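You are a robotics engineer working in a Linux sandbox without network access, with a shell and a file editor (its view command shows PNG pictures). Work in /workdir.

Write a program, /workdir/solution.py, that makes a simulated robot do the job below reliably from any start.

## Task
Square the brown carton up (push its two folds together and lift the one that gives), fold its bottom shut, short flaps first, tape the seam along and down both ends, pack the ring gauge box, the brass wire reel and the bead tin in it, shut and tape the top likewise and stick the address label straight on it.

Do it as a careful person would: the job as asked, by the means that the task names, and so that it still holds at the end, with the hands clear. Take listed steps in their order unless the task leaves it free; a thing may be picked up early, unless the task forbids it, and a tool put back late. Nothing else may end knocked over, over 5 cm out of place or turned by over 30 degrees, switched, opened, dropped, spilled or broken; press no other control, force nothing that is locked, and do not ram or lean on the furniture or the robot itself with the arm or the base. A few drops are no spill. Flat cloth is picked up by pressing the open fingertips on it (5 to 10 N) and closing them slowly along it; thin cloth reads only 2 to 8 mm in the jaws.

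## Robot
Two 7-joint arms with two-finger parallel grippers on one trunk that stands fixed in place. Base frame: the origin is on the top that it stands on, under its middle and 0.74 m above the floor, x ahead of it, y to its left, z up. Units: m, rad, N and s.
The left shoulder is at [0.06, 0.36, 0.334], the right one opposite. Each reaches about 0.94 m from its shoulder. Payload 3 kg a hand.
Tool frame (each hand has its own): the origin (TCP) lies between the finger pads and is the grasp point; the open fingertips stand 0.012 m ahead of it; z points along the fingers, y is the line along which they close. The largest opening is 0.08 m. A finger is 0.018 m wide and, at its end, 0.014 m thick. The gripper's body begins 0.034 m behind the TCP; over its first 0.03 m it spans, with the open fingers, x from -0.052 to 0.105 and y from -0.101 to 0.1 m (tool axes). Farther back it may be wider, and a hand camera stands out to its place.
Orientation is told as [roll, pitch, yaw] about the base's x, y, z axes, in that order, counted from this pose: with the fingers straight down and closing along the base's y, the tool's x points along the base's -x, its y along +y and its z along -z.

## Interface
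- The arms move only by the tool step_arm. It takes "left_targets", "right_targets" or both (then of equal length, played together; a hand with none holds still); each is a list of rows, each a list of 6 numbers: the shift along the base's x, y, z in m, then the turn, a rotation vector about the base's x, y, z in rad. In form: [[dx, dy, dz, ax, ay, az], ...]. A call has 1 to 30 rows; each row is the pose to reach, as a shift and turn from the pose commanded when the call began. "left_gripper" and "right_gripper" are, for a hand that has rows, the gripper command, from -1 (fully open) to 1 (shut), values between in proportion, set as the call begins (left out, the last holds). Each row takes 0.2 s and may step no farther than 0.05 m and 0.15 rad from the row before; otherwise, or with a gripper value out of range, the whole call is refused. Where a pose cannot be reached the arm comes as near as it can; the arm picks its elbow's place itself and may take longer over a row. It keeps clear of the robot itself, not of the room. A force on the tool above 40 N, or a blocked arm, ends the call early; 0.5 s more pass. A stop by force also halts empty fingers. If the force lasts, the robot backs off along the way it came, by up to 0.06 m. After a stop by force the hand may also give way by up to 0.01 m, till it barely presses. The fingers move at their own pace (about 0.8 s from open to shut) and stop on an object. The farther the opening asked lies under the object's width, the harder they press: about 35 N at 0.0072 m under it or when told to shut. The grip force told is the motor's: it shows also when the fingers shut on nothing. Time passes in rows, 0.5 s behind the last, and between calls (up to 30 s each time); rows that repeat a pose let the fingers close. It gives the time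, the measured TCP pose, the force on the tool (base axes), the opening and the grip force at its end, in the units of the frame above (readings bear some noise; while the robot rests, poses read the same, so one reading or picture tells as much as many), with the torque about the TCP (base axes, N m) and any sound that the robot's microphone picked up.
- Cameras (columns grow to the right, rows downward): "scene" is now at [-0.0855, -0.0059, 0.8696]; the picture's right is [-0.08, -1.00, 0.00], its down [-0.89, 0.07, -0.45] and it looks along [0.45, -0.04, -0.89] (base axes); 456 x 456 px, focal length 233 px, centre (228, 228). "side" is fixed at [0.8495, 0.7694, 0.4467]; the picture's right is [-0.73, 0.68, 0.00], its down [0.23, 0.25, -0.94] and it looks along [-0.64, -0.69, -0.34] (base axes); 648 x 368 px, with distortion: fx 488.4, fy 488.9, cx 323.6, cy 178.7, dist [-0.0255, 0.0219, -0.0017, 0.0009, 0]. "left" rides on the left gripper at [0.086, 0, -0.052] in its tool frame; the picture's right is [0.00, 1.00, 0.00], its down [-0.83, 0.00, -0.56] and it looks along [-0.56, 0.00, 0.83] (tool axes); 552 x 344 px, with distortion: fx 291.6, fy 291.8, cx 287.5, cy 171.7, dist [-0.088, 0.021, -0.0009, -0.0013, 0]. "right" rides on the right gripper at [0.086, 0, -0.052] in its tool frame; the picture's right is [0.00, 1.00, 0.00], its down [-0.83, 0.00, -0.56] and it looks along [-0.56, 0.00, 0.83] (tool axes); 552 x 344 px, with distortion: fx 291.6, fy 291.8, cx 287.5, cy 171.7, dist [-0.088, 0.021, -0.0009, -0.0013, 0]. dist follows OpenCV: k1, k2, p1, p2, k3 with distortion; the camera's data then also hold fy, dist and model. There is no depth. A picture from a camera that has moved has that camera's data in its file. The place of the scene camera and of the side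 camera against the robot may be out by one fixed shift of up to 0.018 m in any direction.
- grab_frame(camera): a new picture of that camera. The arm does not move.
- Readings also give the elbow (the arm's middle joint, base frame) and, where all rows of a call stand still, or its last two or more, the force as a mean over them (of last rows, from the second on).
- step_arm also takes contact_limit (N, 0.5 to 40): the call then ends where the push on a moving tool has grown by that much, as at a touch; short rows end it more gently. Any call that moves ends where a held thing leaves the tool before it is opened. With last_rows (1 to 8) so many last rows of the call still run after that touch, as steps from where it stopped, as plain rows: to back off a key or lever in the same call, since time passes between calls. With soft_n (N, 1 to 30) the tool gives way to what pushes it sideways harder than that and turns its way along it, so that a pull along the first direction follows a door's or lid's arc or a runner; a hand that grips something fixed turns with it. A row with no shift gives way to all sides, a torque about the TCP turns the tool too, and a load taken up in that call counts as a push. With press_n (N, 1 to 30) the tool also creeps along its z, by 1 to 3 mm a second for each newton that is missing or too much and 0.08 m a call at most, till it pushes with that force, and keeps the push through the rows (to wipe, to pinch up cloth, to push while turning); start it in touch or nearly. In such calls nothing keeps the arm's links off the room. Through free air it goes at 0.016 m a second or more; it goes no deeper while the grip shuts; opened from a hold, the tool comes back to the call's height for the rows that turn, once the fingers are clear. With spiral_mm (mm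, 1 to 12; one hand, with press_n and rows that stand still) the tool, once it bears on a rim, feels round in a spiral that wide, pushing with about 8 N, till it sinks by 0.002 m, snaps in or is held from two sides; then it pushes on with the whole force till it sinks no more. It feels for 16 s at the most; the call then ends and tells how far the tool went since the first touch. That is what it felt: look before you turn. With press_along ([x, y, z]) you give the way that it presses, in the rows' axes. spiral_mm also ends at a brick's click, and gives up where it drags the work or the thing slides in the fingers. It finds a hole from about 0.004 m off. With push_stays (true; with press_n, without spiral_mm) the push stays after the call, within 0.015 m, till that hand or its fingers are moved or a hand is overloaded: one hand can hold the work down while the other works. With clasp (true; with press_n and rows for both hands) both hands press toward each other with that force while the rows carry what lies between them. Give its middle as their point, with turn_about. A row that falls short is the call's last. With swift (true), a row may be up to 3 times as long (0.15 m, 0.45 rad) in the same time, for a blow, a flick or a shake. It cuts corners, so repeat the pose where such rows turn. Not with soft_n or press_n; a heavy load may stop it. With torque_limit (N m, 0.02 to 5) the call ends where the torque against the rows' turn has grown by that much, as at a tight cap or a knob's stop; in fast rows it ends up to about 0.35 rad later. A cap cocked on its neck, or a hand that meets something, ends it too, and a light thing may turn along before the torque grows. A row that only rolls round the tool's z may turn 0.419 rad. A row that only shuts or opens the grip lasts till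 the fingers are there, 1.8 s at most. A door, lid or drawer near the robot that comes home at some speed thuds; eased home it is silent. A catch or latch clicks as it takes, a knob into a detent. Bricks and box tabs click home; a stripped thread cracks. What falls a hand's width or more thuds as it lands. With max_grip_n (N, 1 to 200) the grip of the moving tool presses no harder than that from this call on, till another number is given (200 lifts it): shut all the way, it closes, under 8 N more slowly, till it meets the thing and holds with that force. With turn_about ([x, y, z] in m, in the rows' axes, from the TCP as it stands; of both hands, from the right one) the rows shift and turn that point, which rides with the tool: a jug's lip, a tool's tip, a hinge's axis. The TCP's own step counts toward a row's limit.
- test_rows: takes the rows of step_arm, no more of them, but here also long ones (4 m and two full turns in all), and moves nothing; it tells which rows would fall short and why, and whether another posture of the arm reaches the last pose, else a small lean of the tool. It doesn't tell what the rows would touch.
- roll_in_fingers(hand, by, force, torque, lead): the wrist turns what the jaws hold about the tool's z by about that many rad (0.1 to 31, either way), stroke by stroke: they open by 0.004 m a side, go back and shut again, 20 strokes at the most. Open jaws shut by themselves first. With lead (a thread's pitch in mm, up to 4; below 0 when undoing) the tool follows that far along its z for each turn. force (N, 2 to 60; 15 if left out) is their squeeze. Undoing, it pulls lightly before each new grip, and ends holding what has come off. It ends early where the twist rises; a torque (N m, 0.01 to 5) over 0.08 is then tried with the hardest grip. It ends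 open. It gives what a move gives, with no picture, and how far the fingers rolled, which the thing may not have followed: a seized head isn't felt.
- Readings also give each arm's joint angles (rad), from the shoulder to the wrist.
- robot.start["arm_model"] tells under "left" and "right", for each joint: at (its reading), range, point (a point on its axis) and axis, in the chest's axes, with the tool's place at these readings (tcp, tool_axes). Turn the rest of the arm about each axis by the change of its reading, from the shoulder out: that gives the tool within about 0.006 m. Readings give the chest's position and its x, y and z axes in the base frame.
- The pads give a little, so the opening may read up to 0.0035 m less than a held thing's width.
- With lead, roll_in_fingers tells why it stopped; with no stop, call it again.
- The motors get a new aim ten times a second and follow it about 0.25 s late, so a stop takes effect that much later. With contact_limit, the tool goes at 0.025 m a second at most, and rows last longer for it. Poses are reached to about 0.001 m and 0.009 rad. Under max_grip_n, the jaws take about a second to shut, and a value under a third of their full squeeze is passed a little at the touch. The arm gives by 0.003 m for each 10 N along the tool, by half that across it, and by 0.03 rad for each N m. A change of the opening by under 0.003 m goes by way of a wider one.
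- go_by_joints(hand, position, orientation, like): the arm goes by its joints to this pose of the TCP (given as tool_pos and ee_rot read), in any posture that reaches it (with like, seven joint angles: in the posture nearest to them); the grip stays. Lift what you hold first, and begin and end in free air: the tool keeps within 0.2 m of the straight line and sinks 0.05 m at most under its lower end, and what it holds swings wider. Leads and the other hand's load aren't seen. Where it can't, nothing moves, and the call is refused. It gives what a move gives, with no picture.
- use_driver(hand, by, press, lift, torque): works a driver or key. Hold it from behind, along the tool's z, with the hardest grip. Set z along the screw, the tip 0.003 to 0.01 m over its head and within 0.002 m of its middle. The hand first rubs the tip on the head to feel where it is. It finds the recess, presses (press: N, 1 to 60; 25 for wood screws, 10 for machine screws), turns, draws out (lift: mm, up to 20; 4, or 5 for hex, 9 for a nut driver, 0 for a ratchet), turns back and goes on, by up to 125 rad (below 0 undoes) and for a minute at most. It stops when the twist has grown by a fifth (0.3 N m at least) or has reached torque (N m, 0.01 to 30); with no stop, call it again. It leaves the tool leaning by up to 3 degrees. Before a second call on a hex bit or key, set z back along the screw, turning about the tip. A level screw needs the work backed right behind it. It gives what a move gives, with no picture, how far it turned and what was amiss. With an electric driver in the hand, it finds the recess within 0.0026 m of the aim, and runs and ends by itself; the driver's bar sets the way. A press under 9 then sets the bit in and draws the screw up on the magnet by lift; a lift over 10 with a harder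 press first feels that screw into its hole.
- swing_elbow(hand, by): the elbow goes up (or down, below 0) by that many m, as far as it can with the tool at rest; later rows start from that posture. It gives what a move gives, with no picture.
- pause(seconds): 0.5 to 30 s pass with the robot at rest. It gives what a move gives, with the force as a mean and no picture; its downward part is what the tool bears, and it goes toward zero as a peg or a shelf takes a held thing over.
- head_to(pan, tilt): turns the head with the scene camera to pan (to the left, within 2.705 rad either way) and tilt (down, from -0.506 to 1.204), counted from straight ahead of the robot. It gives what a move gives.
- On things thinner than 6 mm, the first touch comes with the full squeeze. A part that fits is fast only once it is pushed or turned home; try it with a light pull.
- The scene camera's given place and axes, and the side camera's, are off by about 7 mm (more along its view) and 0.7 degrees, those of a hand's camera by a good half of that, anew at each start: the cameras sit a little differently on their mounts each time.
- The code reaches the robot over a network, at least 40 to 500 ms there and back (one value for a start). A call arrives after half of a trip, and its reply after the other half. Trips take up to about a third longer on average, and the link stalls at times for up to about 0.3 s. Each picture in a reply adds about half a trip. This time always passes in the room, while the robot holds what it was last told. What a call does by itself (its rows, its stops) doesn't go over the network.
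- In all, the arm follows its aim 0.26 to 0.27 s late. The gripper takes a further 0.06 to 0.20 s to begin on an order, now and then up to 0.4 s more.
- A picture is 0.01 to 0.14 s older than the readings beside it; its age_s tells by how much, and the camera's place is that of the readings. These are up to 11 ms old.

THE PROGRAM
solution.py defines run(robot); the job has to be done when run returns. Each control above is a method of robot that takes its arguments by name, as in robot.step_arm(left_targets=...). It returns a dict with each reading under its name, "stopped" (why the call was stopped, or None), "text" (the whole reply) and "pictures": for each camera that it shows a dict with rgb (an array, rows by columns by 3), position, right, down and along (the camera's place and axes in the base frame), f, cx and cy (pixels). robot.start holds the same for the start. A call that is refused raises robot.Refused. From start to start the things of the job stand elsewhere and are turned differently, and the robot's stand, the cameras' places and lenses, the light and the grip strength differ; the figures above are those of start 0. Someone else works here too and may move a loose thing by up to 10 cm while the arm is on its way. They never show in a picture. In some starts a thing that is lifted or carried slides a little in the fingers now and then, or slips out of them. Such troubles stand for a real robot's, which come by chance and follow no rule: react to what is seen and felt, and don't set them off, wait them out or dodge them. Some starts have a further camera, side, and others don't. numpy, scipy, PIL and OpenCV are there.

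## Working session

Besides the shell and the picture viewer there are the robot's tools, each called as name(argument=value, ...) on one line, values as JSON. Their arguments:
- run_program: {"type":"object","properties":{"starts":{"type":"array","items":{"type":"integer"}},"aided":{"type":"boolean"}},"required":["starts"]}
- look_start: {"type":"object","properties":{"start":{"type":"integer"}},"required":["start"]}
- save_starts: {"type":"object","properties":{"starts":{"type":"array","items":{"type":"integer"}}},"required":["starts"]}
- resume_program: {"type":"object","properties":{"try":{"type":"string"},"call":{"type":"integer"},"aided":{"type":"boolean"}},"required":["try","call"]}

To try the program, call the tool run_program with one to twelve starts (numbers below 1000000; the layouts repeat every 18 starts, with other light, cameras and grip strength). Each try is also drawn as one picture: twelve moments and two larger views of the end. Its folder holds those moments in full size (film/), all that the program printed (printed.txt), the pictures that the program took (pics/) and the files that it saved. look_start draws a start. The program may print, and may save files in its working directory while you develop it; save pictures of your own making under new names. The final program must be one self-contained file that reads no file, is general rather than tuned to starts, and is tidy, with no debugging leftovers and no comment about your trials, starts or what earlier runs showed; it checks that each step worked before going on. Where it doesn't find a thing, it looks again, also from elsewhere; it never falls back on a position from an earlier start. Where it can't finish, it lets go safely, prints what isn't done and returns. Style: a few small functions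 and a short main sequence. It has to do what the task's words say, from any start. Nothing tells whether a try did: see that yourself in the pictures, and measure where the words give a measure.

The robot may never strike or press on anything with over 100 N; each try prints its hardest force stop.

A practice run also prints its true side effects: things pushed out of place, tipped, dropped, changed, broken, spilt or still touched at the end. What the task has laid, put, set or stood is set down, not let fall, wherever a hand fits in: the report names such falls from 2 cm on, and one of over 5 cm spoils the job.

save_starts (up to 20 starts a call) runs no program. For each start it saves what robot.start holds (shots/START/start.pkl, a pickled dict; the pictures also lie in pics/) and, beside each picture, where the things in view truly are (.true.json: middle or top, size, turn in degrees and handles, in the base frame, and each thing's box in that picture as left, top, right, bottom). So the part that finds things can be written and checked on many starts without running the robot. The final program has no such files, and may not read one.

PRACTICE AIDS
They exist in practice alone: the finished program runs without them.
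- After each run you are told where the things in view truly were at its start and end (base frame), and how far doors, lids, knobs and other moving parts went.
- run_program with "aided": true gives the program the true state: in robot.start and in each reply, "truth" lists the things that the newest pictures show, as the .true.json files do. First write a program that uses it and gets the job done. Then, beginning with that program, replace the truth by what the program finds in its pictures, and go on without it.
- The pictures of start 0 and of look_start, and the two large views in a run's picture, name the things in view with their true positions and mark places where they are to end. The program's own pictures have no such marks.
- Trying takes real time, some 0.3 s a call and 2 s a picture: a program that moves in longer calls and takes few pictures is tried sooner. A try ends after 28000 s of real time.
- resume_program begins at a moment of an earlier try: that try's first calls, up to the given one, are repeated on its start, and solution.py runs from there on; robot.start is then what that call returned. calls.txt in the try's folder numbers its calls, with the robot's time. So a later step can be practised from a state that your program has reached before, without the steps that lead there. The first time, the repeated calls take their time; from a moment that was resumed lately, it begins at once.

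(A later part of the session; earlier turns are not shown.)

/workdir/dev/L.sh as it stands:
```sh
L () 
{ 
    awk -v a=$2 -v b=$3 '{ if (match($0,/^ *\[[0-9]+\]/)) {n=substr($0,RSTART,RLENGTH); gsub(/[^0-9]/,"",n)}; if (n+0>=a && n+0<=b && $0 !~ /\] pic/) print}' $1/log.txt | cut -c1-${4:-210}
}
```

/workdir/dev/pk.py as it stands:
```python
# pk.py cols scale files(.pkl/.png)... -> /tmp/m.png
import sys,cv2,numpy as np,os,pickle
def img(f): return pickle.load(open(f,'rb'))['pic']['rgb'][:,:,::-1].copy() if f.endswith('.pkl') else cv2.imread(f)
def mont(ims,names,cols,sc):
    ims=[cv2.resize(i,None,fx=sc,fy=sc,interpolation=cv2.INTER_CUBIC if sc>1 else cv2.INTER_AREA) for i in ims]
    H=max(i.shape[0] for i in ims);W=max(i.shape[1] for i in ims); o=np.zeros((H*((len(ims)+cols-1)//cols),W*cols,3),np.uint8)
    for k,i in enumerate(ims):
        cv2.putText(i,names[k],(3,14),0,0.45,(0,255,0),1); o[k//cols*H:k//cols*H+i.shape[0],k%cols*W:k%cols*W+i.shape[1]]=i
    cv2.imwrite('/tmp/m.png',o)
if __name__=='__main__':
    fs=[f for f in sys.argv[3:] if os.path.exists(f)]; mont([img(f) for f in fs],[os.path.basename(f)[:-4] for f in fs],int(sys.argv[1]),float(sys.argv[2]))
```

```bash
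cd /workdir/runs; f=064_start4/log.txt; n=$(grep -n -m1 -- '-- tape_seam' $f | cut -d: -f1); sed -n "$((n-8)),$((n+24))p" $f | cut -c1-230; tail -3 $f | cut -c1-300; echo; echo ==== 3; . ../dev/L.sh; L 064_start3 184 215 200
```

```text
[191] st1 R p=[0.5493 -0.4197 0.3585] F=[0.2 -0.5 -4.5] T=[-0.2 -0.2 -0.0] o=0.022 q=[-1.0 -0.2 0.7 2.2 0.4 1.2 0.6]  
[192] st18 R p=[0.5995 -0.3809 0.3781] F=[1.2 0.1 -4.7] T=[0.0 0.0 0.0] o=0.022 q=[-0.6 -0.3 0.5 2.5 1.9 0.6 -1.8]  
REFUSED go_by_joints it found no way there; nothing moved
[193] go0 R p=[0.6003 -0.3798 0.3804] F=[0.4 -0.5 -4.9] T=[0.0 0.0 0.0] o=0.022 q=[0.2 -0.3 -0.2 2.5 1.9 0.4 -1.9]  
[194] go0 R p=[0.6702 -0.3028 0.3302] F=[-8.4 3.6 -2.5] T=[-0.2 -0.2 -0.2] o=0.022 q=[-1.1 0.3 1.0 2.1 1.2 1.0 -1.9] stopped (right hand): passed its limit at 40 N 
REFUSED go_by_joints it found no way there; nothing moved
REFUSED go_by_joints it found no way there; nothing moved
[195] st13 R p=[0.5986 -0.3783 0.3795] F=[0.3 -0.4 -4.0] T=[0.1 0.0 -0.0] o=0.022 q=[-1.0 -0.5 0.9 2.5 1.9 0.8 -1.8]  
-- tape_seam
[196] st10 R p=[0.6519 -0.3521 0.2177] F=[0.2 0.7 -3.3] T=[-0.2 -0.1 0.0] o=0.022 q=[-1.1 0.4 1.0 2.3 1.7 0.7 -1.7]  
[197] st23 R p=[0.6431 -0.3306 0.2171] F=[0.0 -0.4 -3.6] T=[-0.2 -0.1 0.0] o=0.022 q=[-1.1 0.4 1.0 2.3 1.8 0.7 -1.8] stopped in row 16 (right hand): changed by as much as was asked 
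[198] st24 R p=[0.6346 -0.3161 0.2752] F=[2.7 -4.7 -3.8] T=[-0.7 -0.4 -0.0] o=0.0222 q=[-1.2 0.2 1.1 2.4 1.9 0.8 -1.6]  heard: rip rip
[199] st21 R p=[0.6246 -0.2943 0.3206] F=[0.9 -0.6 -4.3] T=[-0.1 -0.0 0.0] o=0.0222 q=[-1.1 -0.2 1.1 2.4 2.0 0.9 -1.6]  
[200] st6 R p=[0.625 -0.2966 0.3079] F=[0.6 -2.2 -2.0] T=[-0.3 -0.1 0.0] o=0.0222 q=[-1.1 -0.1 1.1 2.4 2.0 0.8 -1.7]  
[201] st30 R p=[0.5788 -0.2101 0.284] F=[2.4 -6.8 -4.3] T=[-1.0 -0.5 -0.1] o=0.0235 q=[-1.0 -0.4 1.2 2.5 2.4 0.7 -2.0]  heard: rip rip
[202] st15 R p=[0.5725 -0.1939 0.3096] F=[2.4 -6.0 -3.2] T=[-0.9 -0.5 -0.1] o=0.0237 q=[-0.9 -0.5 1.2 2.5 2.3 0.6 -1.9]  
-- hold_back_flap
[203] st16 L p=[0.4876 0.0137 0.2393] F=[0.4 0.8 0.2] T=[-0.0 -0.0 -0.0] o=0.0799 q=[-0.7 0.8 1.5 2.1 -0.9 1.2 -1.4]  
[204] go0 L p=[0.488 0.0142 0.2391] F=[0.7 -0.2 0.1] T=[-0.0 0.0 -0.0] o=0.0799 q=[-0.7 0.9 1.6 2.1 -1.0 1.2 -1.3]  
[205] st6 L p=[0.5583 -0.026 0.2006] F=[-0.2 1.0 6.3] T=[0.3 0.1 0.0] o=0.0799 q=[-0.4 1.3 1.4 1.6 -0.7 1.4 -1.6]  
[206] st8 L p=[0.5591 -0.0259 0.1932] F=[-1.2 1.8 21.7] T=[0.3 0.1 -0.0] o=0.0799 q=[-0.4 1.3 1.4 1.6 -0.7 1.4 -1.6]  
[207] st30 R p=[0.5177 -0.0925 0.2575] F=[4.7 -15.2 4.6] T=[-1.0 -0.6 -0.4] o=0.0242 q=[-0.9 -0.8 1.6 2.5 2.8 0.4 -2.2]  heard: snap
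[208] st24 R p=[0.4876 -0.0316 0.2782] F=[3.5 -17.7 1.4] T=[-1.2 -0.1 0.0] o=0.0272 q=[-0.8 -1.0 1.6 2.4 2.8 0.2 -2.1]  
[209] st30 R p=[0.481 -0.0192 0.2761] F=[3.3 -17.3 1.5] T=[-1.1 -0.0 -0.0] o=0.0275 q=[-0.8 -1.0 1.6 2.3 2.8 0.1 -2.2]  right OOR: row 4 (row 4: the arm would meet the robot's body; short by 0.001 m and 0.0 rad)
[210] st30 R p=[0.481 -0.0187 0.2758] F=[3.2 -17.8 1.9] T=[-1.1 -0.1 -0.1] o=0.0275 q=[-0.8 -1.0 1.6 2.3 2.8 0.1 -2.2]  right OOR: row 1 (row 1: the arm would meet the robot's body; short by 0.004 m and 0.017 rad)
[211] st30 R p=[0.4813 -0.0184 0.2759] F=[3.0 -16.4 1.9] T=[-1.2 -0.1 -0.1] o=0.0275 q=[-0.8 -1.0 1.6 2.3 2.8 0.1 -2.2]  right OOR: row 1 (row 1: the arm would meet the robot's body; short by 0.005 m and 0.017 rad)
[212] st30 R p=[0.4813 -0.0183 0.2759] F=[3.4 -17.1 1.9] T=[-1.2 -0.1 -0.1] o=0.0275 q=[-0.8 -1.0 1.6 2.3 2.8 0.1 -2.2]  right OOR: row 1 (row 1: the arm would meet the robot's body; short by 0.005 m and 0.017 rad)
[213] st30 R p=[0.4813 -0.0182 0.276] F=[2.4 -16.8 2.8] T=[-1.2 -0.1 -0.1] o=0.0275 q=[-0.8 -1.0 1.6 2.3 2.8 0.1 -2.2]  right OOR: row 1 (row 1: the arm would meet the robot's body; short by 0.005 m and 0.017 rad)
[214] st30 R p=[0.4813 -0.0181 0.276] F=[2.8 -17.2 3.1] T=[-1.2 -0.1 -0.0] o=0.0275 q=[-0.8 -1.0 1.6 2.3 2.8 0.1 -2.2]  right OOR: row 1 (row 1: the arm would meet the robot's body; short by 0.005 m and 0.017 rad)
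[215] st30 R p=[0.4813 -0.0181 0.2761] F=[4.2 -16.8 2.3] T=[-1.2 -0.2 -0.1] o=0.0275 q=[-0.8 -1.0 1.6 2.3 2.8 0.1 -2.2]  right OOR: row 1 (row 1: the arm would meet the robot's body; short by 0.005 m and 0.017 rad)
[216] st30 R p=[0.4813 -0.018 0.2761] F=[4.1 -16.3 2.6] T=[-1.2 -0.2 -0.1] o=0.0275 q=[-0.8 -1.0 1.6 2.3 2.8 0.1 -2.2]  right OOR: row 1 (row 1: the arm would meet the robot's body; short by 0.005 m and 0.017 rad)
[217] st30 R p=[0.4813 -0.0179 0.2761] F=[3.7 -16.1 3.0] T=[-1.2 -0.1 -0.1] o=0.0275 q=[-0.8 -1.0 1.6 2.3 2.8 0.1 -2.2]  right OOR: row 1 (row 1: the arm would meet the robot's body; short by 0.005 m and 0.017 rad)
[218] st30 R p=[0.4813 -0.0179 0.2762] F=[2.9 -16.2 3.4] T=[-1.2 -0.2 -0.1] o=0.0275 q=[-0.8 -1.0 1.6 2.3 2.8 0.1 -2.2]  right OOR: row 1 (row 1: the arm would meet the robot's body; short by 0.005 m and 0.017 rad)
[29069] st30 R p=[0.4792 -0.0108 0.2743] F=[-0.3 -0.8 -3.9] T=[0.2 0.0 0.0] o=0.0216 q=[-0.8 -1.0 1.6 2.3 2.9 0.2 -2.2]  right OOR: row 1 (row 1: the arm would meet the robot's body; short by 0.005 m and 0.017 rad)
[29070] st30 R p=[0.4792 -0.0108 0.2743] F=[0.3 -0.4 -3.9] T=[0.1 0.0 0.0] o=0.0216 q=[-0.8 -1.0 1.6 2.3 2.9 0.2 -2.2]  right OOR: row 1 (row 1: the arm would meet the robot's body; short by 0.005 m and 0.017 rad)
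[29071] st30 R p=[0.4792 -0.0108 0.2743] F=[0.3 -0.6 -4.2] T=[0.1 0.0 -0.0] o=0.0216 q=[-0.8 -1.0 1.6 2.3 2.9 0.2 -2.2]  right OOR: row 1 (row 1: the arm would meet the robot's body; short by 0.005 m and 0.017 rad)

==== 3
[184] st5 R p=[0.2037 -0.6854 0.03] F=[-0.5 0.5 -0.1] T=[-0.1 0.1 0.0] o=0.0219 q=[-0.9 0.3 -0.3 2.6 0.9 0.6 0.3]  
[185] st17 R p=[0.5528 -0.4185 0.3581] F=[0.2 -0.3 -3.9] T=[-0.2 -0.2 0.0] o=0.0219 q=[-0.3 -0.1 0.1 2.2 0.3 1.2 0.7]  
   [186] take_gun backb=90 backt=1 backW=93 frontb=90 frontt=1 leftb=90 leftt=0 leftW=87 rightb=90 box[0.121,0.11,0.019]/177/0 tin[0.081,0.197,0.018]/177/0 reel[0.167,0.193,0.017]/177/0 label[0.273,0.
REFUSED go_by_joints it found no way there; nothing moved
[187] go0 R p=[0.5498 -0.4202 0.3605] F=[-0.6 -0.3 -4.1] T=[-0.2 -0.2 0.0] o=0.0219 q=[-0.8 -0.2 0.5 2.2 0.4 1.2 0.7]  
[188] go0 R p=[0.5502 -0.4201 0.3602] F=[-0.5 0.0 -3.6] T=[-0.2 -0.2 -0.0] o=0.0219 q=[-1.0 -0.2 0.7 2.2 0.4 1.2 0.6]  
REFUSED go_by_joints it found no way there; nothing moved
REFUSED go_by_joints it found no way there; nothing moved
[189] st1 R p=[0.5494 -0.4195 0.3591] F=[-0.3 -0.9 -3.7] T=[-0.2 -0.3 -0.0] o=0.0219 q=[-1.0 -0.2 0.7 2.2 0.4 1.2 0.6]  
[190] st18 R p=[0.5995 -0.3795 0.3802] F=[0.2 0.3 -4.1] T=[0.0 0.0 0.0] o=0.0219 q=[-0.6 -0.3 0.4 2.5 1.9 0.6 -1.9]  
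REFUSED go_by_joints it found no way there; nothing moved
[191] go0 R p=[0.6 -0.38 0.3798] F=[-0.6 -0.2 -5.1] T=[0.0 0.0 -0.0] o=0.0219 q=[0.2 -0.3 -0.2 2.5 1.9 0.4 -1.9]  
[192] go0 R p=[0.6717 -0.2838 0.335] F=[0.1 1.4 -6.0] T=[0.2 -0.1 -0.2] o=0.0219 q=[-1.3 0.4 1.3 2.1 1.0 0.8 -1.8] stopped (right hand): passed its limit at 42 N 
REFUSED go_by_joints it found no way there; nothing moved
REFUSED go_by_joints it found no way there; nothing moved
[193] st13 R p=[0.5955 -0.3891 0.3731] F=[-0.2 0.0 -4.4] T=[0.1 -0.0 -0.0] o=0.0219 q=[-2.2 0.4 2.3 2.4 2.1 0.1 -2.4]  
!! [193] fetch_gun: the right hand fell short
-- let_go
[194] st7 R p=[0.5534 -0.4036 0.4256] F=[0.0 0.0 -4.0] T=[0.1 0.0 -0.0] o=0.0219 q=[-2.1 0.7 2.3 2.4 2.0 -0.3 -2.3]  
-- return_gun
[195] st20 R p=[0.5513 -0.4197 0.3584] F=[-0.2 -0.5 -3.9] T=[-0.1 -0.2 0.0] o=0.0219 q=[-2.4 0.2 2.2 2.2 0.1 1.2 0.9]  
REFUSED go_by_joints it found no way there; nothing moved
[196] go0 R p=[0.5508 -0.4198 0.36] F=[-0.4 -0.3 -4.4] T=[-0.2 -0.2 -0.0] o=0.0219 q=[-2.3 0.3 2.1 2.2 -0.0 1.2 0.9]  
[197] go0 R p=[0.5502 -0.4194 0.3605] F=[-0.9 -0.1 -4.0] T=[-0.2 -0.2 0.0] o=0.0219 q=[-1.6 -0.5 1.2 2.1 0.7 1.4 0.4]  
[198] go0 R p=[0.55 -0.421 0.3597] F=[-0.1 0.5 -4.4] T=[-0.2 -0.2 0.0] o=0.0219 q=[-1.4 -0.3 1.1 2.1 0.5 1.3 0.5]  
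[199] go0 R p=[0.5499 -0.4205 0.3596] F=[-0.4 -0.6 -4.2] T=[-0.2 -0.2 -0.0] o=0.0219 q=[-1.1 -0.2 0.9 2.2 0.5 1.3 0.6]  
[200] st17 R p=[0.206 -0.6828 0.0423] F=[0.0 0.3 -4.6] T=[-0.2 0.2 -0.0] o=0.0219 q=[-1.6 0.3 0.4 2.7 0.6 0.5 0.5]  
[201] st12 R p=[0.2027 -0.6841 0.0303] F=[0.1 0.3 -3.2] T=[-0.2 0.1 -0.0] o=0.0219 q=[-1.7 0.3 0.4 2.7 0.6 0.5 0.5] stopped in row 9 (right hand): changed by as much as was asked 
[202] st5 R p=[0.2035 -0.6837 0.0302] F=[-1.2 -0.9 0.8] T=[0.0 0.0 0.0] o=0.047 q=[-1.7 0.3 0.4 2.7 0.6 0.5 0.5]  
[203] st6 R p=[0.239 -0.7557 0.1884] F=[0.4 0.4 0.5] T=[-0.0 -0.0 0.0] o=0.047 q=[-1.6 0.0 0.3 2.4 0.4 1.0 0.7]  
[204] st19 R p=[0.4482 -0.5195 0.3288] F=[0.6 0.2 -0.5] T=[-0.0 0.0 0.0] o=0.0801 q=[-1.1 -0.5 0.7 2.5 0.3 1.1 -0.3]  
[205] go0 R p=[0.4497 -0.5169 0.3302] F=[0.0 -0.1 -0.2] T=[-0.0 -0.0 0.0] o=0.0801 q=[-0.4 -0.4 0.0 2.5 0.0 1.1 -0.0]  
-- take_gun
[206] st1 R p=[0.4497 -0.5167 0.3305] F=[-1.3 0.0 -0.7] T=[-0.0 0.0 0.0] o=0.0801 q=[-0.4 -0.4 0.0 2.5 0.0 1.0 -0.0]  
[207] st10 R p=[0.3066 -0.6941 0.3016] F=[0.2 0.8 0.0] T=[-0.0 -0.0 0.0] o=0.0801 q=[-0.6 0.0 -0.2 2.1 -0.4 1.7 -0.7]  
   fit glance tape gun [0.3448, -0.5665, 0.029] yaw -132.4 shear -0.0 score 0.80
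   fit glance tape gun [0.0657, -0.7446, 0.029] yaw 49.0 shear -0.0 score 0.24
[209] st27 R p=[0.2358 -0.7563 0.147] F=[-0.4 -0.4 -0.1] T=[0.0 0.0 -0.0] o=0.0801 q=[-0.8 0.1 -0.4 2.4 0.6 0.9 0.6]  
[210] st3 R p=[0.1865 -0.7016 0.0836] F=[0.2 -0.7 -0.5] T=[-0.0 -0.0 0.0] o=0.0801 q=[-0.9 0.2 -0.4 2.6 0.7 0.7 0.4]  
   fit stays tape gun [0.3475, -0.5668, 0.029] yaw -132.8 shear -0.0 score 0.48
[212] st2 R p=[0.2063 -0.6813 0.0271] F=[0.5 0.6 0.4] T=[-0.0 -0.0 -0.0] o=0.0801 q=[-0.9 0.3 -0.3 2.6 0.9 0.6 0.2]  
[213] st5 R p=[0.2063 -0.6812 0.0272] F=[-0.1 0.6 2.9] T=[0.4 -0.0 0.0] o=0.0221 q=[-0.9 0.3 -0.3 2.6 0.9 0.6 0.3]  
[214] st17 R p=[0.5447 -0.42 0.3629] F=[-0.2 0.1 -4.4] T=[-0.2 -0.2 -0.0] o=0.0221 q=[-0.3 -0.2 0.1 2.2 0.3 1.2 0.7]  
   [215] take_gun backb=87 backt=1 backW=93 frontb=87 frontt=2 leftb=90 leftt=0 leftW=87 rightb=90 box[0.121,0.11,0.019]/177/0 tin[0.081,0.197,0.018]/177/0 reel[0.167,0.193,0.017]/177/0 label[0.273,0.
REFUSED go_by_joints it found no way there; nothing moved
```

```bash
cd /workdir/runs; . ../dev/L.sh; echo ==== 5; L 064_start5 83 96 200; echo ==== 22; L 064_start22 471 522 170 | grep -v "^\[.*st.* L p=\[0.4[45]" | head -90; cd ..; python dev/pk.py 3 0.75 runs/064_start5/p08[5-9]*_[lr]*.pkl runs/064_start5/p09*_[lr]*.pkl 2>&1 | tail -1
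```

```text
==== 5
   [83] look_at_carton backb=0 backt=0 backW=88 frontb=0 leftb=0 leftt=1 leftW=92 rightb=0 rightt=-0 rightW=92 tin/16 ([0.336, -0.034, 0.002], 87.0, 0) ([0.381, -0.036, 0.079], 87.0)
== stand
-- look_at_carton
[84] st1 L p=[0.4733 0.0749 0.3288] F=[-0.5 -0.6 -0.4] T=[0.0 0.0 0.0] o=0.08 q=[0.0 0.4 0.4 1.7 0.5 1.9 0.1]  
[84] st1 R p=[0.4644 -0.1779 0.3252] F=[-0.1 0.6 0.0] T=[-0.0 -0.0 0.0] o=0.0797 q=[-0.1 0.2 0.3 1.9 0.5 1.9 -0.1]  
   fit recognise  [0.3369, -0.0454, 0.0] yaw -2.7 shear -1.8 score 0.48
   [87] look_at_carton backb=0 backt=0 backW=88 frontb=0 leftb=0 leftt=1 leftW=92 rightb=0 rightt=-0 rightW=92 tin/16 ([0.336, -0.034, 0.002], 87.0, 0) ([0.381, -0.036, 0.079], 87.0)
[88] st14 L p=[0.4479 0.5178 0.3302] F=[0.5 0.4 0.2] T=[0.0 -0.0 -0.0] o=0.08 q=[-0.4 -0.4 0.0 2.5 0.0 1.0 -0.0]  
[88] st14 R p=[0.4493 -0.515 0.3245] F=[-0.7 0.3 -0.2] T=[0.0 0.0 -0.0] o=0.0797 q=[-0.4 -0.4 0.0 2.5 0.0 1.0 -0.0]  
[89] st26 R p=[0.4992 -0.1044 0.2238] F=[0.2 -0.1 0.4] T=[-0.0 -0.0 -0.0] o=0.0297 q=[-0.1 0.9 0.5 1.4 0.5 2.2 -0.8]  
[90] go0 R p=[0.5002 -0.103 0.2203] F=[0.1 0.5 0.5] T=[-0.0 0.0 0.0] o=0.0297 q=[0.2 0.9 0.0 1.3 0.7 2.3 -1.0]  
[91] st8 R p=[0.4534 -0.101 0.1564] F=[-0.3 0.0 -0.2] T=[0.0 -0.0 0.0] o=0.0297 q=[0.3 0.9 0.0 1.5 0.6 2.2 -1.1]  
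[92] st5 R p=[0.4535 -0.1011 0.1562] F=[0.0 -0.8 0.4] T=[-0.0 -0.1 -0.0] o=0.0033 q=[0.3 0.9 0.0 1.5 0.6 2.2 -1.1]  
[93] st29 R p=[0.1611 0.0842 0.2744] F=[-0.2 1.5 2.6] T=[-0.0 0.1 -0.0] o=0.0033 q=[0.6 -0.4 0.7 2.6 0.4 0.7 -0.4] stopped in row 29 (right hand): passed its limit at 40 N 
!! [93] stand_up: a move was stopped in row 29 (right hand): the force on the tool passed its limit at 40 N (the readings are from after the stop); the commanded pose is now the 
-- let_go
[94] st5 R p=[0.1619 0.0833 0.2774] F=[0.4 -0.1 -0.3] T=[-0.0 -0.0 -0.0] o=0.0191 q=[0.7 -0.4 0.7 2.6 0.4 0.7 -0.4]  
[95] st6 R p=[0.16 0.0742 0.3577] F=[0.5 -0.8 -0.3] T=[0.0 0.0 -0.0] o=0.0191 q=[0.7 -0.5 0.6 2.5 0.4 0.9 -0.4]  
[96] st5 L p=[0.4481 0.5175 0.3322] F=[-0.7 -0.3 0.7] T=[-0.0 0.0 0.0] o=0.08 q=[-0.4 -0.4 0.0 2.5 0.0 1.1 -0.0]  
==== 22
[471] go0 R p=[0.4497 -0.5169 0.3298] F=[0.5 -0.3 -0.4] T=[0.0 0.0 0.0] o=0.0795 q=[-0.4 -0.4 0.0 2.5 0.0 1.0 -0.0]  
== put
-- slide
[472] st1 R p=[0.4498 -0.5168 0.3308] F=[-1.0 -0.1 -0.3] T=[-0.0 0.0 -0.0] o=0.0795 q=[-0.4 -0.4 0.0 2.5 0.0 1.1 -0.0]  
[473] st11 R p=[0.4796 -0.0981 0.306] F=[-0.6 0.0 0.3] T=[-0.0 -0.0 0.0] o=0.0795 q=[-0.0 0.0 0.5 2.1 0.1 1.3 0.5]  
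   fit glance shut carton [0.5172, -0.0854, 0.0] yaw -150.7 shear -0.0 score 0.51
   fit glance shut carton [0.5173, -0.0854, 0.0] yaw 29.3 shear -0.0 score 0.51
[475] st11 R p=[0.4492 -0.5168 0.3297] F=[0.0 -0.6 -0.3] T=[-0.0 0.0 0.0] o=0.0795 q=[-0.4 -0.4 0.0 2.5 0.0 1.0 -0.0]  
[476] st21 L p=[0.5184 -0.0848 0.1414] F=[0.9 0.3 0.4] T=[0.0 0.0 -0.0] o=0.0797 q=[0.3 0.6 0.5 1.9 -0.4 0.8 -0.1]  
[477] st4 L p=[0.5172 -0.0853 0.124] F=[-0.6 0.0 0.7] T=[0.0 0.0 0.0] o=0.0797 q=[0.3 0.6 0.5 1.9 -0.4 0.8 -0.1]  
[478] st12 L p=[0.5179 -0.0845 0.1174] F=[-0.8 -0.3 0.4] T=[-0.0 0.0 0.0] o=0.0797 q=[0.3 0.6 0.5 1.9 -0.4 0.8 -0.1] stopped in row 7 (left hand): changed by as much as w
[479] st30 L p=[0.2836 -0.2198 0.1174] F=[5.2 2.2 16.5] T=[-0.0 0.4 -0.1] o=0.0791 q=[0.7 0.6 0.5 1.9 -0.4 0.7 0.3]  
[480] st6 L p=[0.2769 -0.2183 0.2956] F=[0.6 -0.5 -0.9] T=[0.0 0.0 0.0] o=0.0797 q=[0.6 0.3 0.7 1.8 -0.2 1.1 0.1]  
[482] st9 R p=[0.3741 -0.22 0.2937] F=[0.3 0.3 -0.8] T=[0.0 0.0 0.0] o=0.0795 q=[-0.1 -0.1 0.4 2.3 0.2 1.7 0.2]  
   fit glance shut carton [0.2805, -0.221, 0.0] yaw 20.9 shear 0.0 score 0.45
   fit glance shut carton [0.2805, -0.2211, 0.0] yaw -159.1 shear 0.0 score 0.45
[484] st9 R p=[0.4506 -0.5198 0.332] F=[0.2 -0.1 -0.6] T=[0.0 0.0 0.0] o=0.0795 q=[-0.4 -0.4 0.0 2.5 0.0 1.1 -0.0]  
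   [485] slide backt=90 frontt=90 rightb=90 rightt=90 rightW=88 tin/-115 ([0.353, -0.19, 0.052], -69.0, 90) ([0.281, -0.217, 0.008], -69.0)
-- slide
[486] st1 R p=[0.45 -0.5163 0.3298] F=[0.1 0.2 -0.4] T=[0.0 0.0 0.0] o=0.0795 q=[-0.4 -0.4 0.0 2.5 0.0 1.0 0.0]  
[487] st7 R p=[0.5016 -0.7868 0.3014] F=[0.4 0.8 0.4] T=[0.0 -0.0 0.0] o=0.0795 q=[-0.6 0.4 -0.2 1.5 0.0 1.5 -0.8]  
   fit glance leaflet [0.637, -0.7657, 0.0] yaw -184.5 shear -0.0 score 0.81
   fit glance leaflet [0.5159, -0.7383, 0.0] yaw -4.4 shear 0.0 score 0.18
[489] st7 R p=[0.4558 -0.5155 0.3295] F=[-1.1 -0.4 0.0] T=[0.0 0.0 -0.0] o=0.0795 q=[-0.4 -0.4 0.0 2.5 0.0 1.0 0.0]  
[490] st30 R p=[0.6348 -0.5228 0.2884] F=[1.1 -0.1 0.1] T=[-0.0 -0.0 -0.0] o=0.0396 q=[-0.1 0.4 0.3 1.9 -1.5 1.7 -1.2]  
[491] st7 R p=[0.6478 -0.5437 0.159] F=[0.2 0.6 0.4] T=[-0.0 -0.0 0.0] o=0.0396 q=[-0.1 0.8 0.2 1.8 -1.6 1.8 -1.1]  
[492] st6 R p=[0.6438 -0.572 0.1585] F=[-0.3 -0.2 0.8] T=[0.0 0.0 0.0] o=0.0396 q=[-0.2 0.8 0.2 1.8 -1.6 1.7 -1.1]  
[493] st5 R p=[0.6438 -0.5721 0.1584] F=[0.2 0.6 0.6] T=[-0.3 -0.1 0.1] o=0.0029 q=[-0.2 0.8 0.2 1.8 -1.6 1.7 -1.1]  
[494] st30 R p=[0.516 -0.1524 0.1589] F=[0.5 0.1 -0.2] T=[-0.0 0.0 0.0] o=0.0029 q=[0.4 0.9 0.5 1.7 -1.2 2.2 -0.9]  
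[495] st8 R p=[0.4778 -0.0425 0.1584] F=[2.1 -1.6 3.3] T=[0.1 0.2 -0.0] o=0.0029 q=[0.6 1.0 0.5 1.4 -1.2 2.3 -0.9]  
[496] st5 R p=[0.4777 -0.0423 0.1584] F=[-0.4 0.0 -1.0] T=[0.0 -0.0 -0.0] o=0.0299 q=[0.6 1.0 0.5 1.4 -1.2 2.3 -0.9]  
[497] st6 R p=[0.472 0.0078 0.2871] F=[-0.6 -0.2 0.5] T=[-0.0 0.0 0.0] o=0.0299 q=[0.7 0.9 0.5 1.3 -1.2 2.5 -1.2]  
[498] st30 R p=[0.4513 -0.4837 0.3282] F=[0.6 0.2 0.5] T=[0.0 0.0 0.0] o=0.0797 q=[-0.2 -0.4 -0.1 2.5 -0.1 1.0 0.0]  
[499] st2 R p=[0.4501 -0.5172 0.3308] F=[0.4 -1.1 -0.4] T=[0.0 -0.0 0.0] o=0.0797 q=[-0.2 -0.4 -0.1 2.5 -0.1 1.0 0.1]  
[500] st8 R p=[0.4694 -0.2131 0.3077] F=[0.0 -1.0 0.6] T=[0.0 0.0 -0.0] o=0.0797 q=[0.1 0.0 0.2 2.1 0.1 1.6 0.2]  
   fit glance leaflet [0.5113, -0.2318, 0.0] yaw -172.3 shear 0.0 score 0.73
   fit glance leaflet [0.3694, -0.2332, 0.0] yaw 8.0 shear 0.0 score 0.31
[502] st8 R p=[0.4485 -0.521 0.3368] F=[0.5 0.2 0.4] T=[-0.0 -0.0 -0.0] o=0.0797 q=[-0.2 -0.4 -0.2 2.5 -0.1 1.1 0.0]  
   [503] slide backt=90 frontt=90 rightb=90 rightt=90 rightW=88 tin/-115 ([0.353, -0.19, 0.052], -69.0, 90) ([0.281, -0.217, 0.008], -69.0)
-- slide
[504] st1 R p=[0.4515 -0.5159 0.3281] F=[1.3 -0.4 -0.6] T=[0.0 -0.0 0.0] o=0.0797 q=[-0.2 -0.4 -0.1 2.5 -0.1 1.0 0.1]  
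[505] st10 R p=[0.3052 -0.693 0.3199] F=[-0.2 0.1 0.5] T=[-0.0 -0.0 0.0] o=0.0797 q=[-0.4 0.0 -0.4 2.1 -0.4 1.7 -0.7]  
   fit glance tape gun [0.2041, -0.4148, 0.029] yaw -87.3 shear -0.0 score 0.03
   fit glance tape gun [0.0965, -0.6646, 0.029] yaw 83.3 shear -0.0 score 0.03
[507] st11 R p=[0.468 -0.2985 0.3624] F=[-0.4 0.5 0.4] T=[-0.0 -0.0 -0.0] o=0.0797 q=[0.0 -0.1 0.1 2.1 0.1 1.7 0.1]  
   fit best_place tape gun [0.3307, -0.4028, 0.029] yaw -247.3 shear 0.0 score 0.16
[509] st5 R p=[0.3515 -0.1512 0.3434] F=[0.8 0.1 0.3] T=[0.1 -0.0 -0.0] o=0.0797 q=[0.2 -0.1 0.2 2.2 0.3 1.8 0.4]  
   fit best_place tape gun [0.4924, 0.1204, 0.029] yaw -93.6 shear -0.0 score 0.13
[511] st3 R p=[0.2769 -0.0993 0.3171] F=[0.9 -0.8 0.0] T=[-0.0 0.0 0.0] o=0.0797 q=[0.2 -0.1 0.3 2.3 0.5 1.8 0.4]  
   fit best_place tape gun [-0.0683, -0.0861, 0.029] yaw 70.7 shear 0.0 score 0.13
[513] st14 R p=[0.2922 -0.6091 0.3259] F=[0.4 -0.6 1.1] T=[-0.0 -0.0 0.0] o=0.0797 q=[-0.3 -0.1 -0.3 2.2 -0.4 1.8 -0.6]  
   fit best_place tape gun [0.305, -0.3945, 0.029] yaw -238.5 shear 0.0 score 0.16
[515] st28 R p=[-0.2687 -0.5878 0.3596] F=[0.0 0.4 -0.4] T=[0.0 0.0 0.0] o=0.0797 q=[-1.1 -0.3 -1.2 2.1 -0.4 1.8 -0.1]  
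   fit best_place tape gun [-0.2509, -0.376, 0.029] yaw -9.2 shear -0.0 score 0.10
[517] st24 R p=[0.4628 -0.6642 0.3529] F=[0.1 0.8 0.0] T=[-0.0 0.0 -0.0] o=0.0797 q=[-0.3 0.1 -0.4 1.8 -0.1 1.6 -0.7]  
   fit best_place tape gun [0.3341, -0.191, 0.029] yaw -61.4 shear -0.0 score 0.17
[519] st22 R p=[0.4054 0.1003 0.3473] F=[-0.4 0.1 -0.7] T=[0.0 0.0 -0.0] o=0.0797 q=[0.5 0.4 0.3 1.5 0.4 1.8 0.8]  
   fit best_place tape gun [0.4972, -0.1262, 0.029] yaw -232.5 shear 0.0 score 0.37
!! [520] put_back: the tape gun is not to be seen
-- let_go
[521] st5 R p=[0.4074 0.1016 0.3492] F=[0.0 -0.4 0.1] T=[-0.0 0.0 -0.0] o=0.0797 q=[0.5 0.5 0.3 1.5 0.4 1.8 0.8]  
[522] st7 R p=[0.4425 0.1034 0.4127] F=[0.9 -0.3 1.2] T=[-0.0 0.0 -0.0] o=0.0797 q=[0.5 0.6 0.3 1.1 0.4 2.0 0.9]  
```

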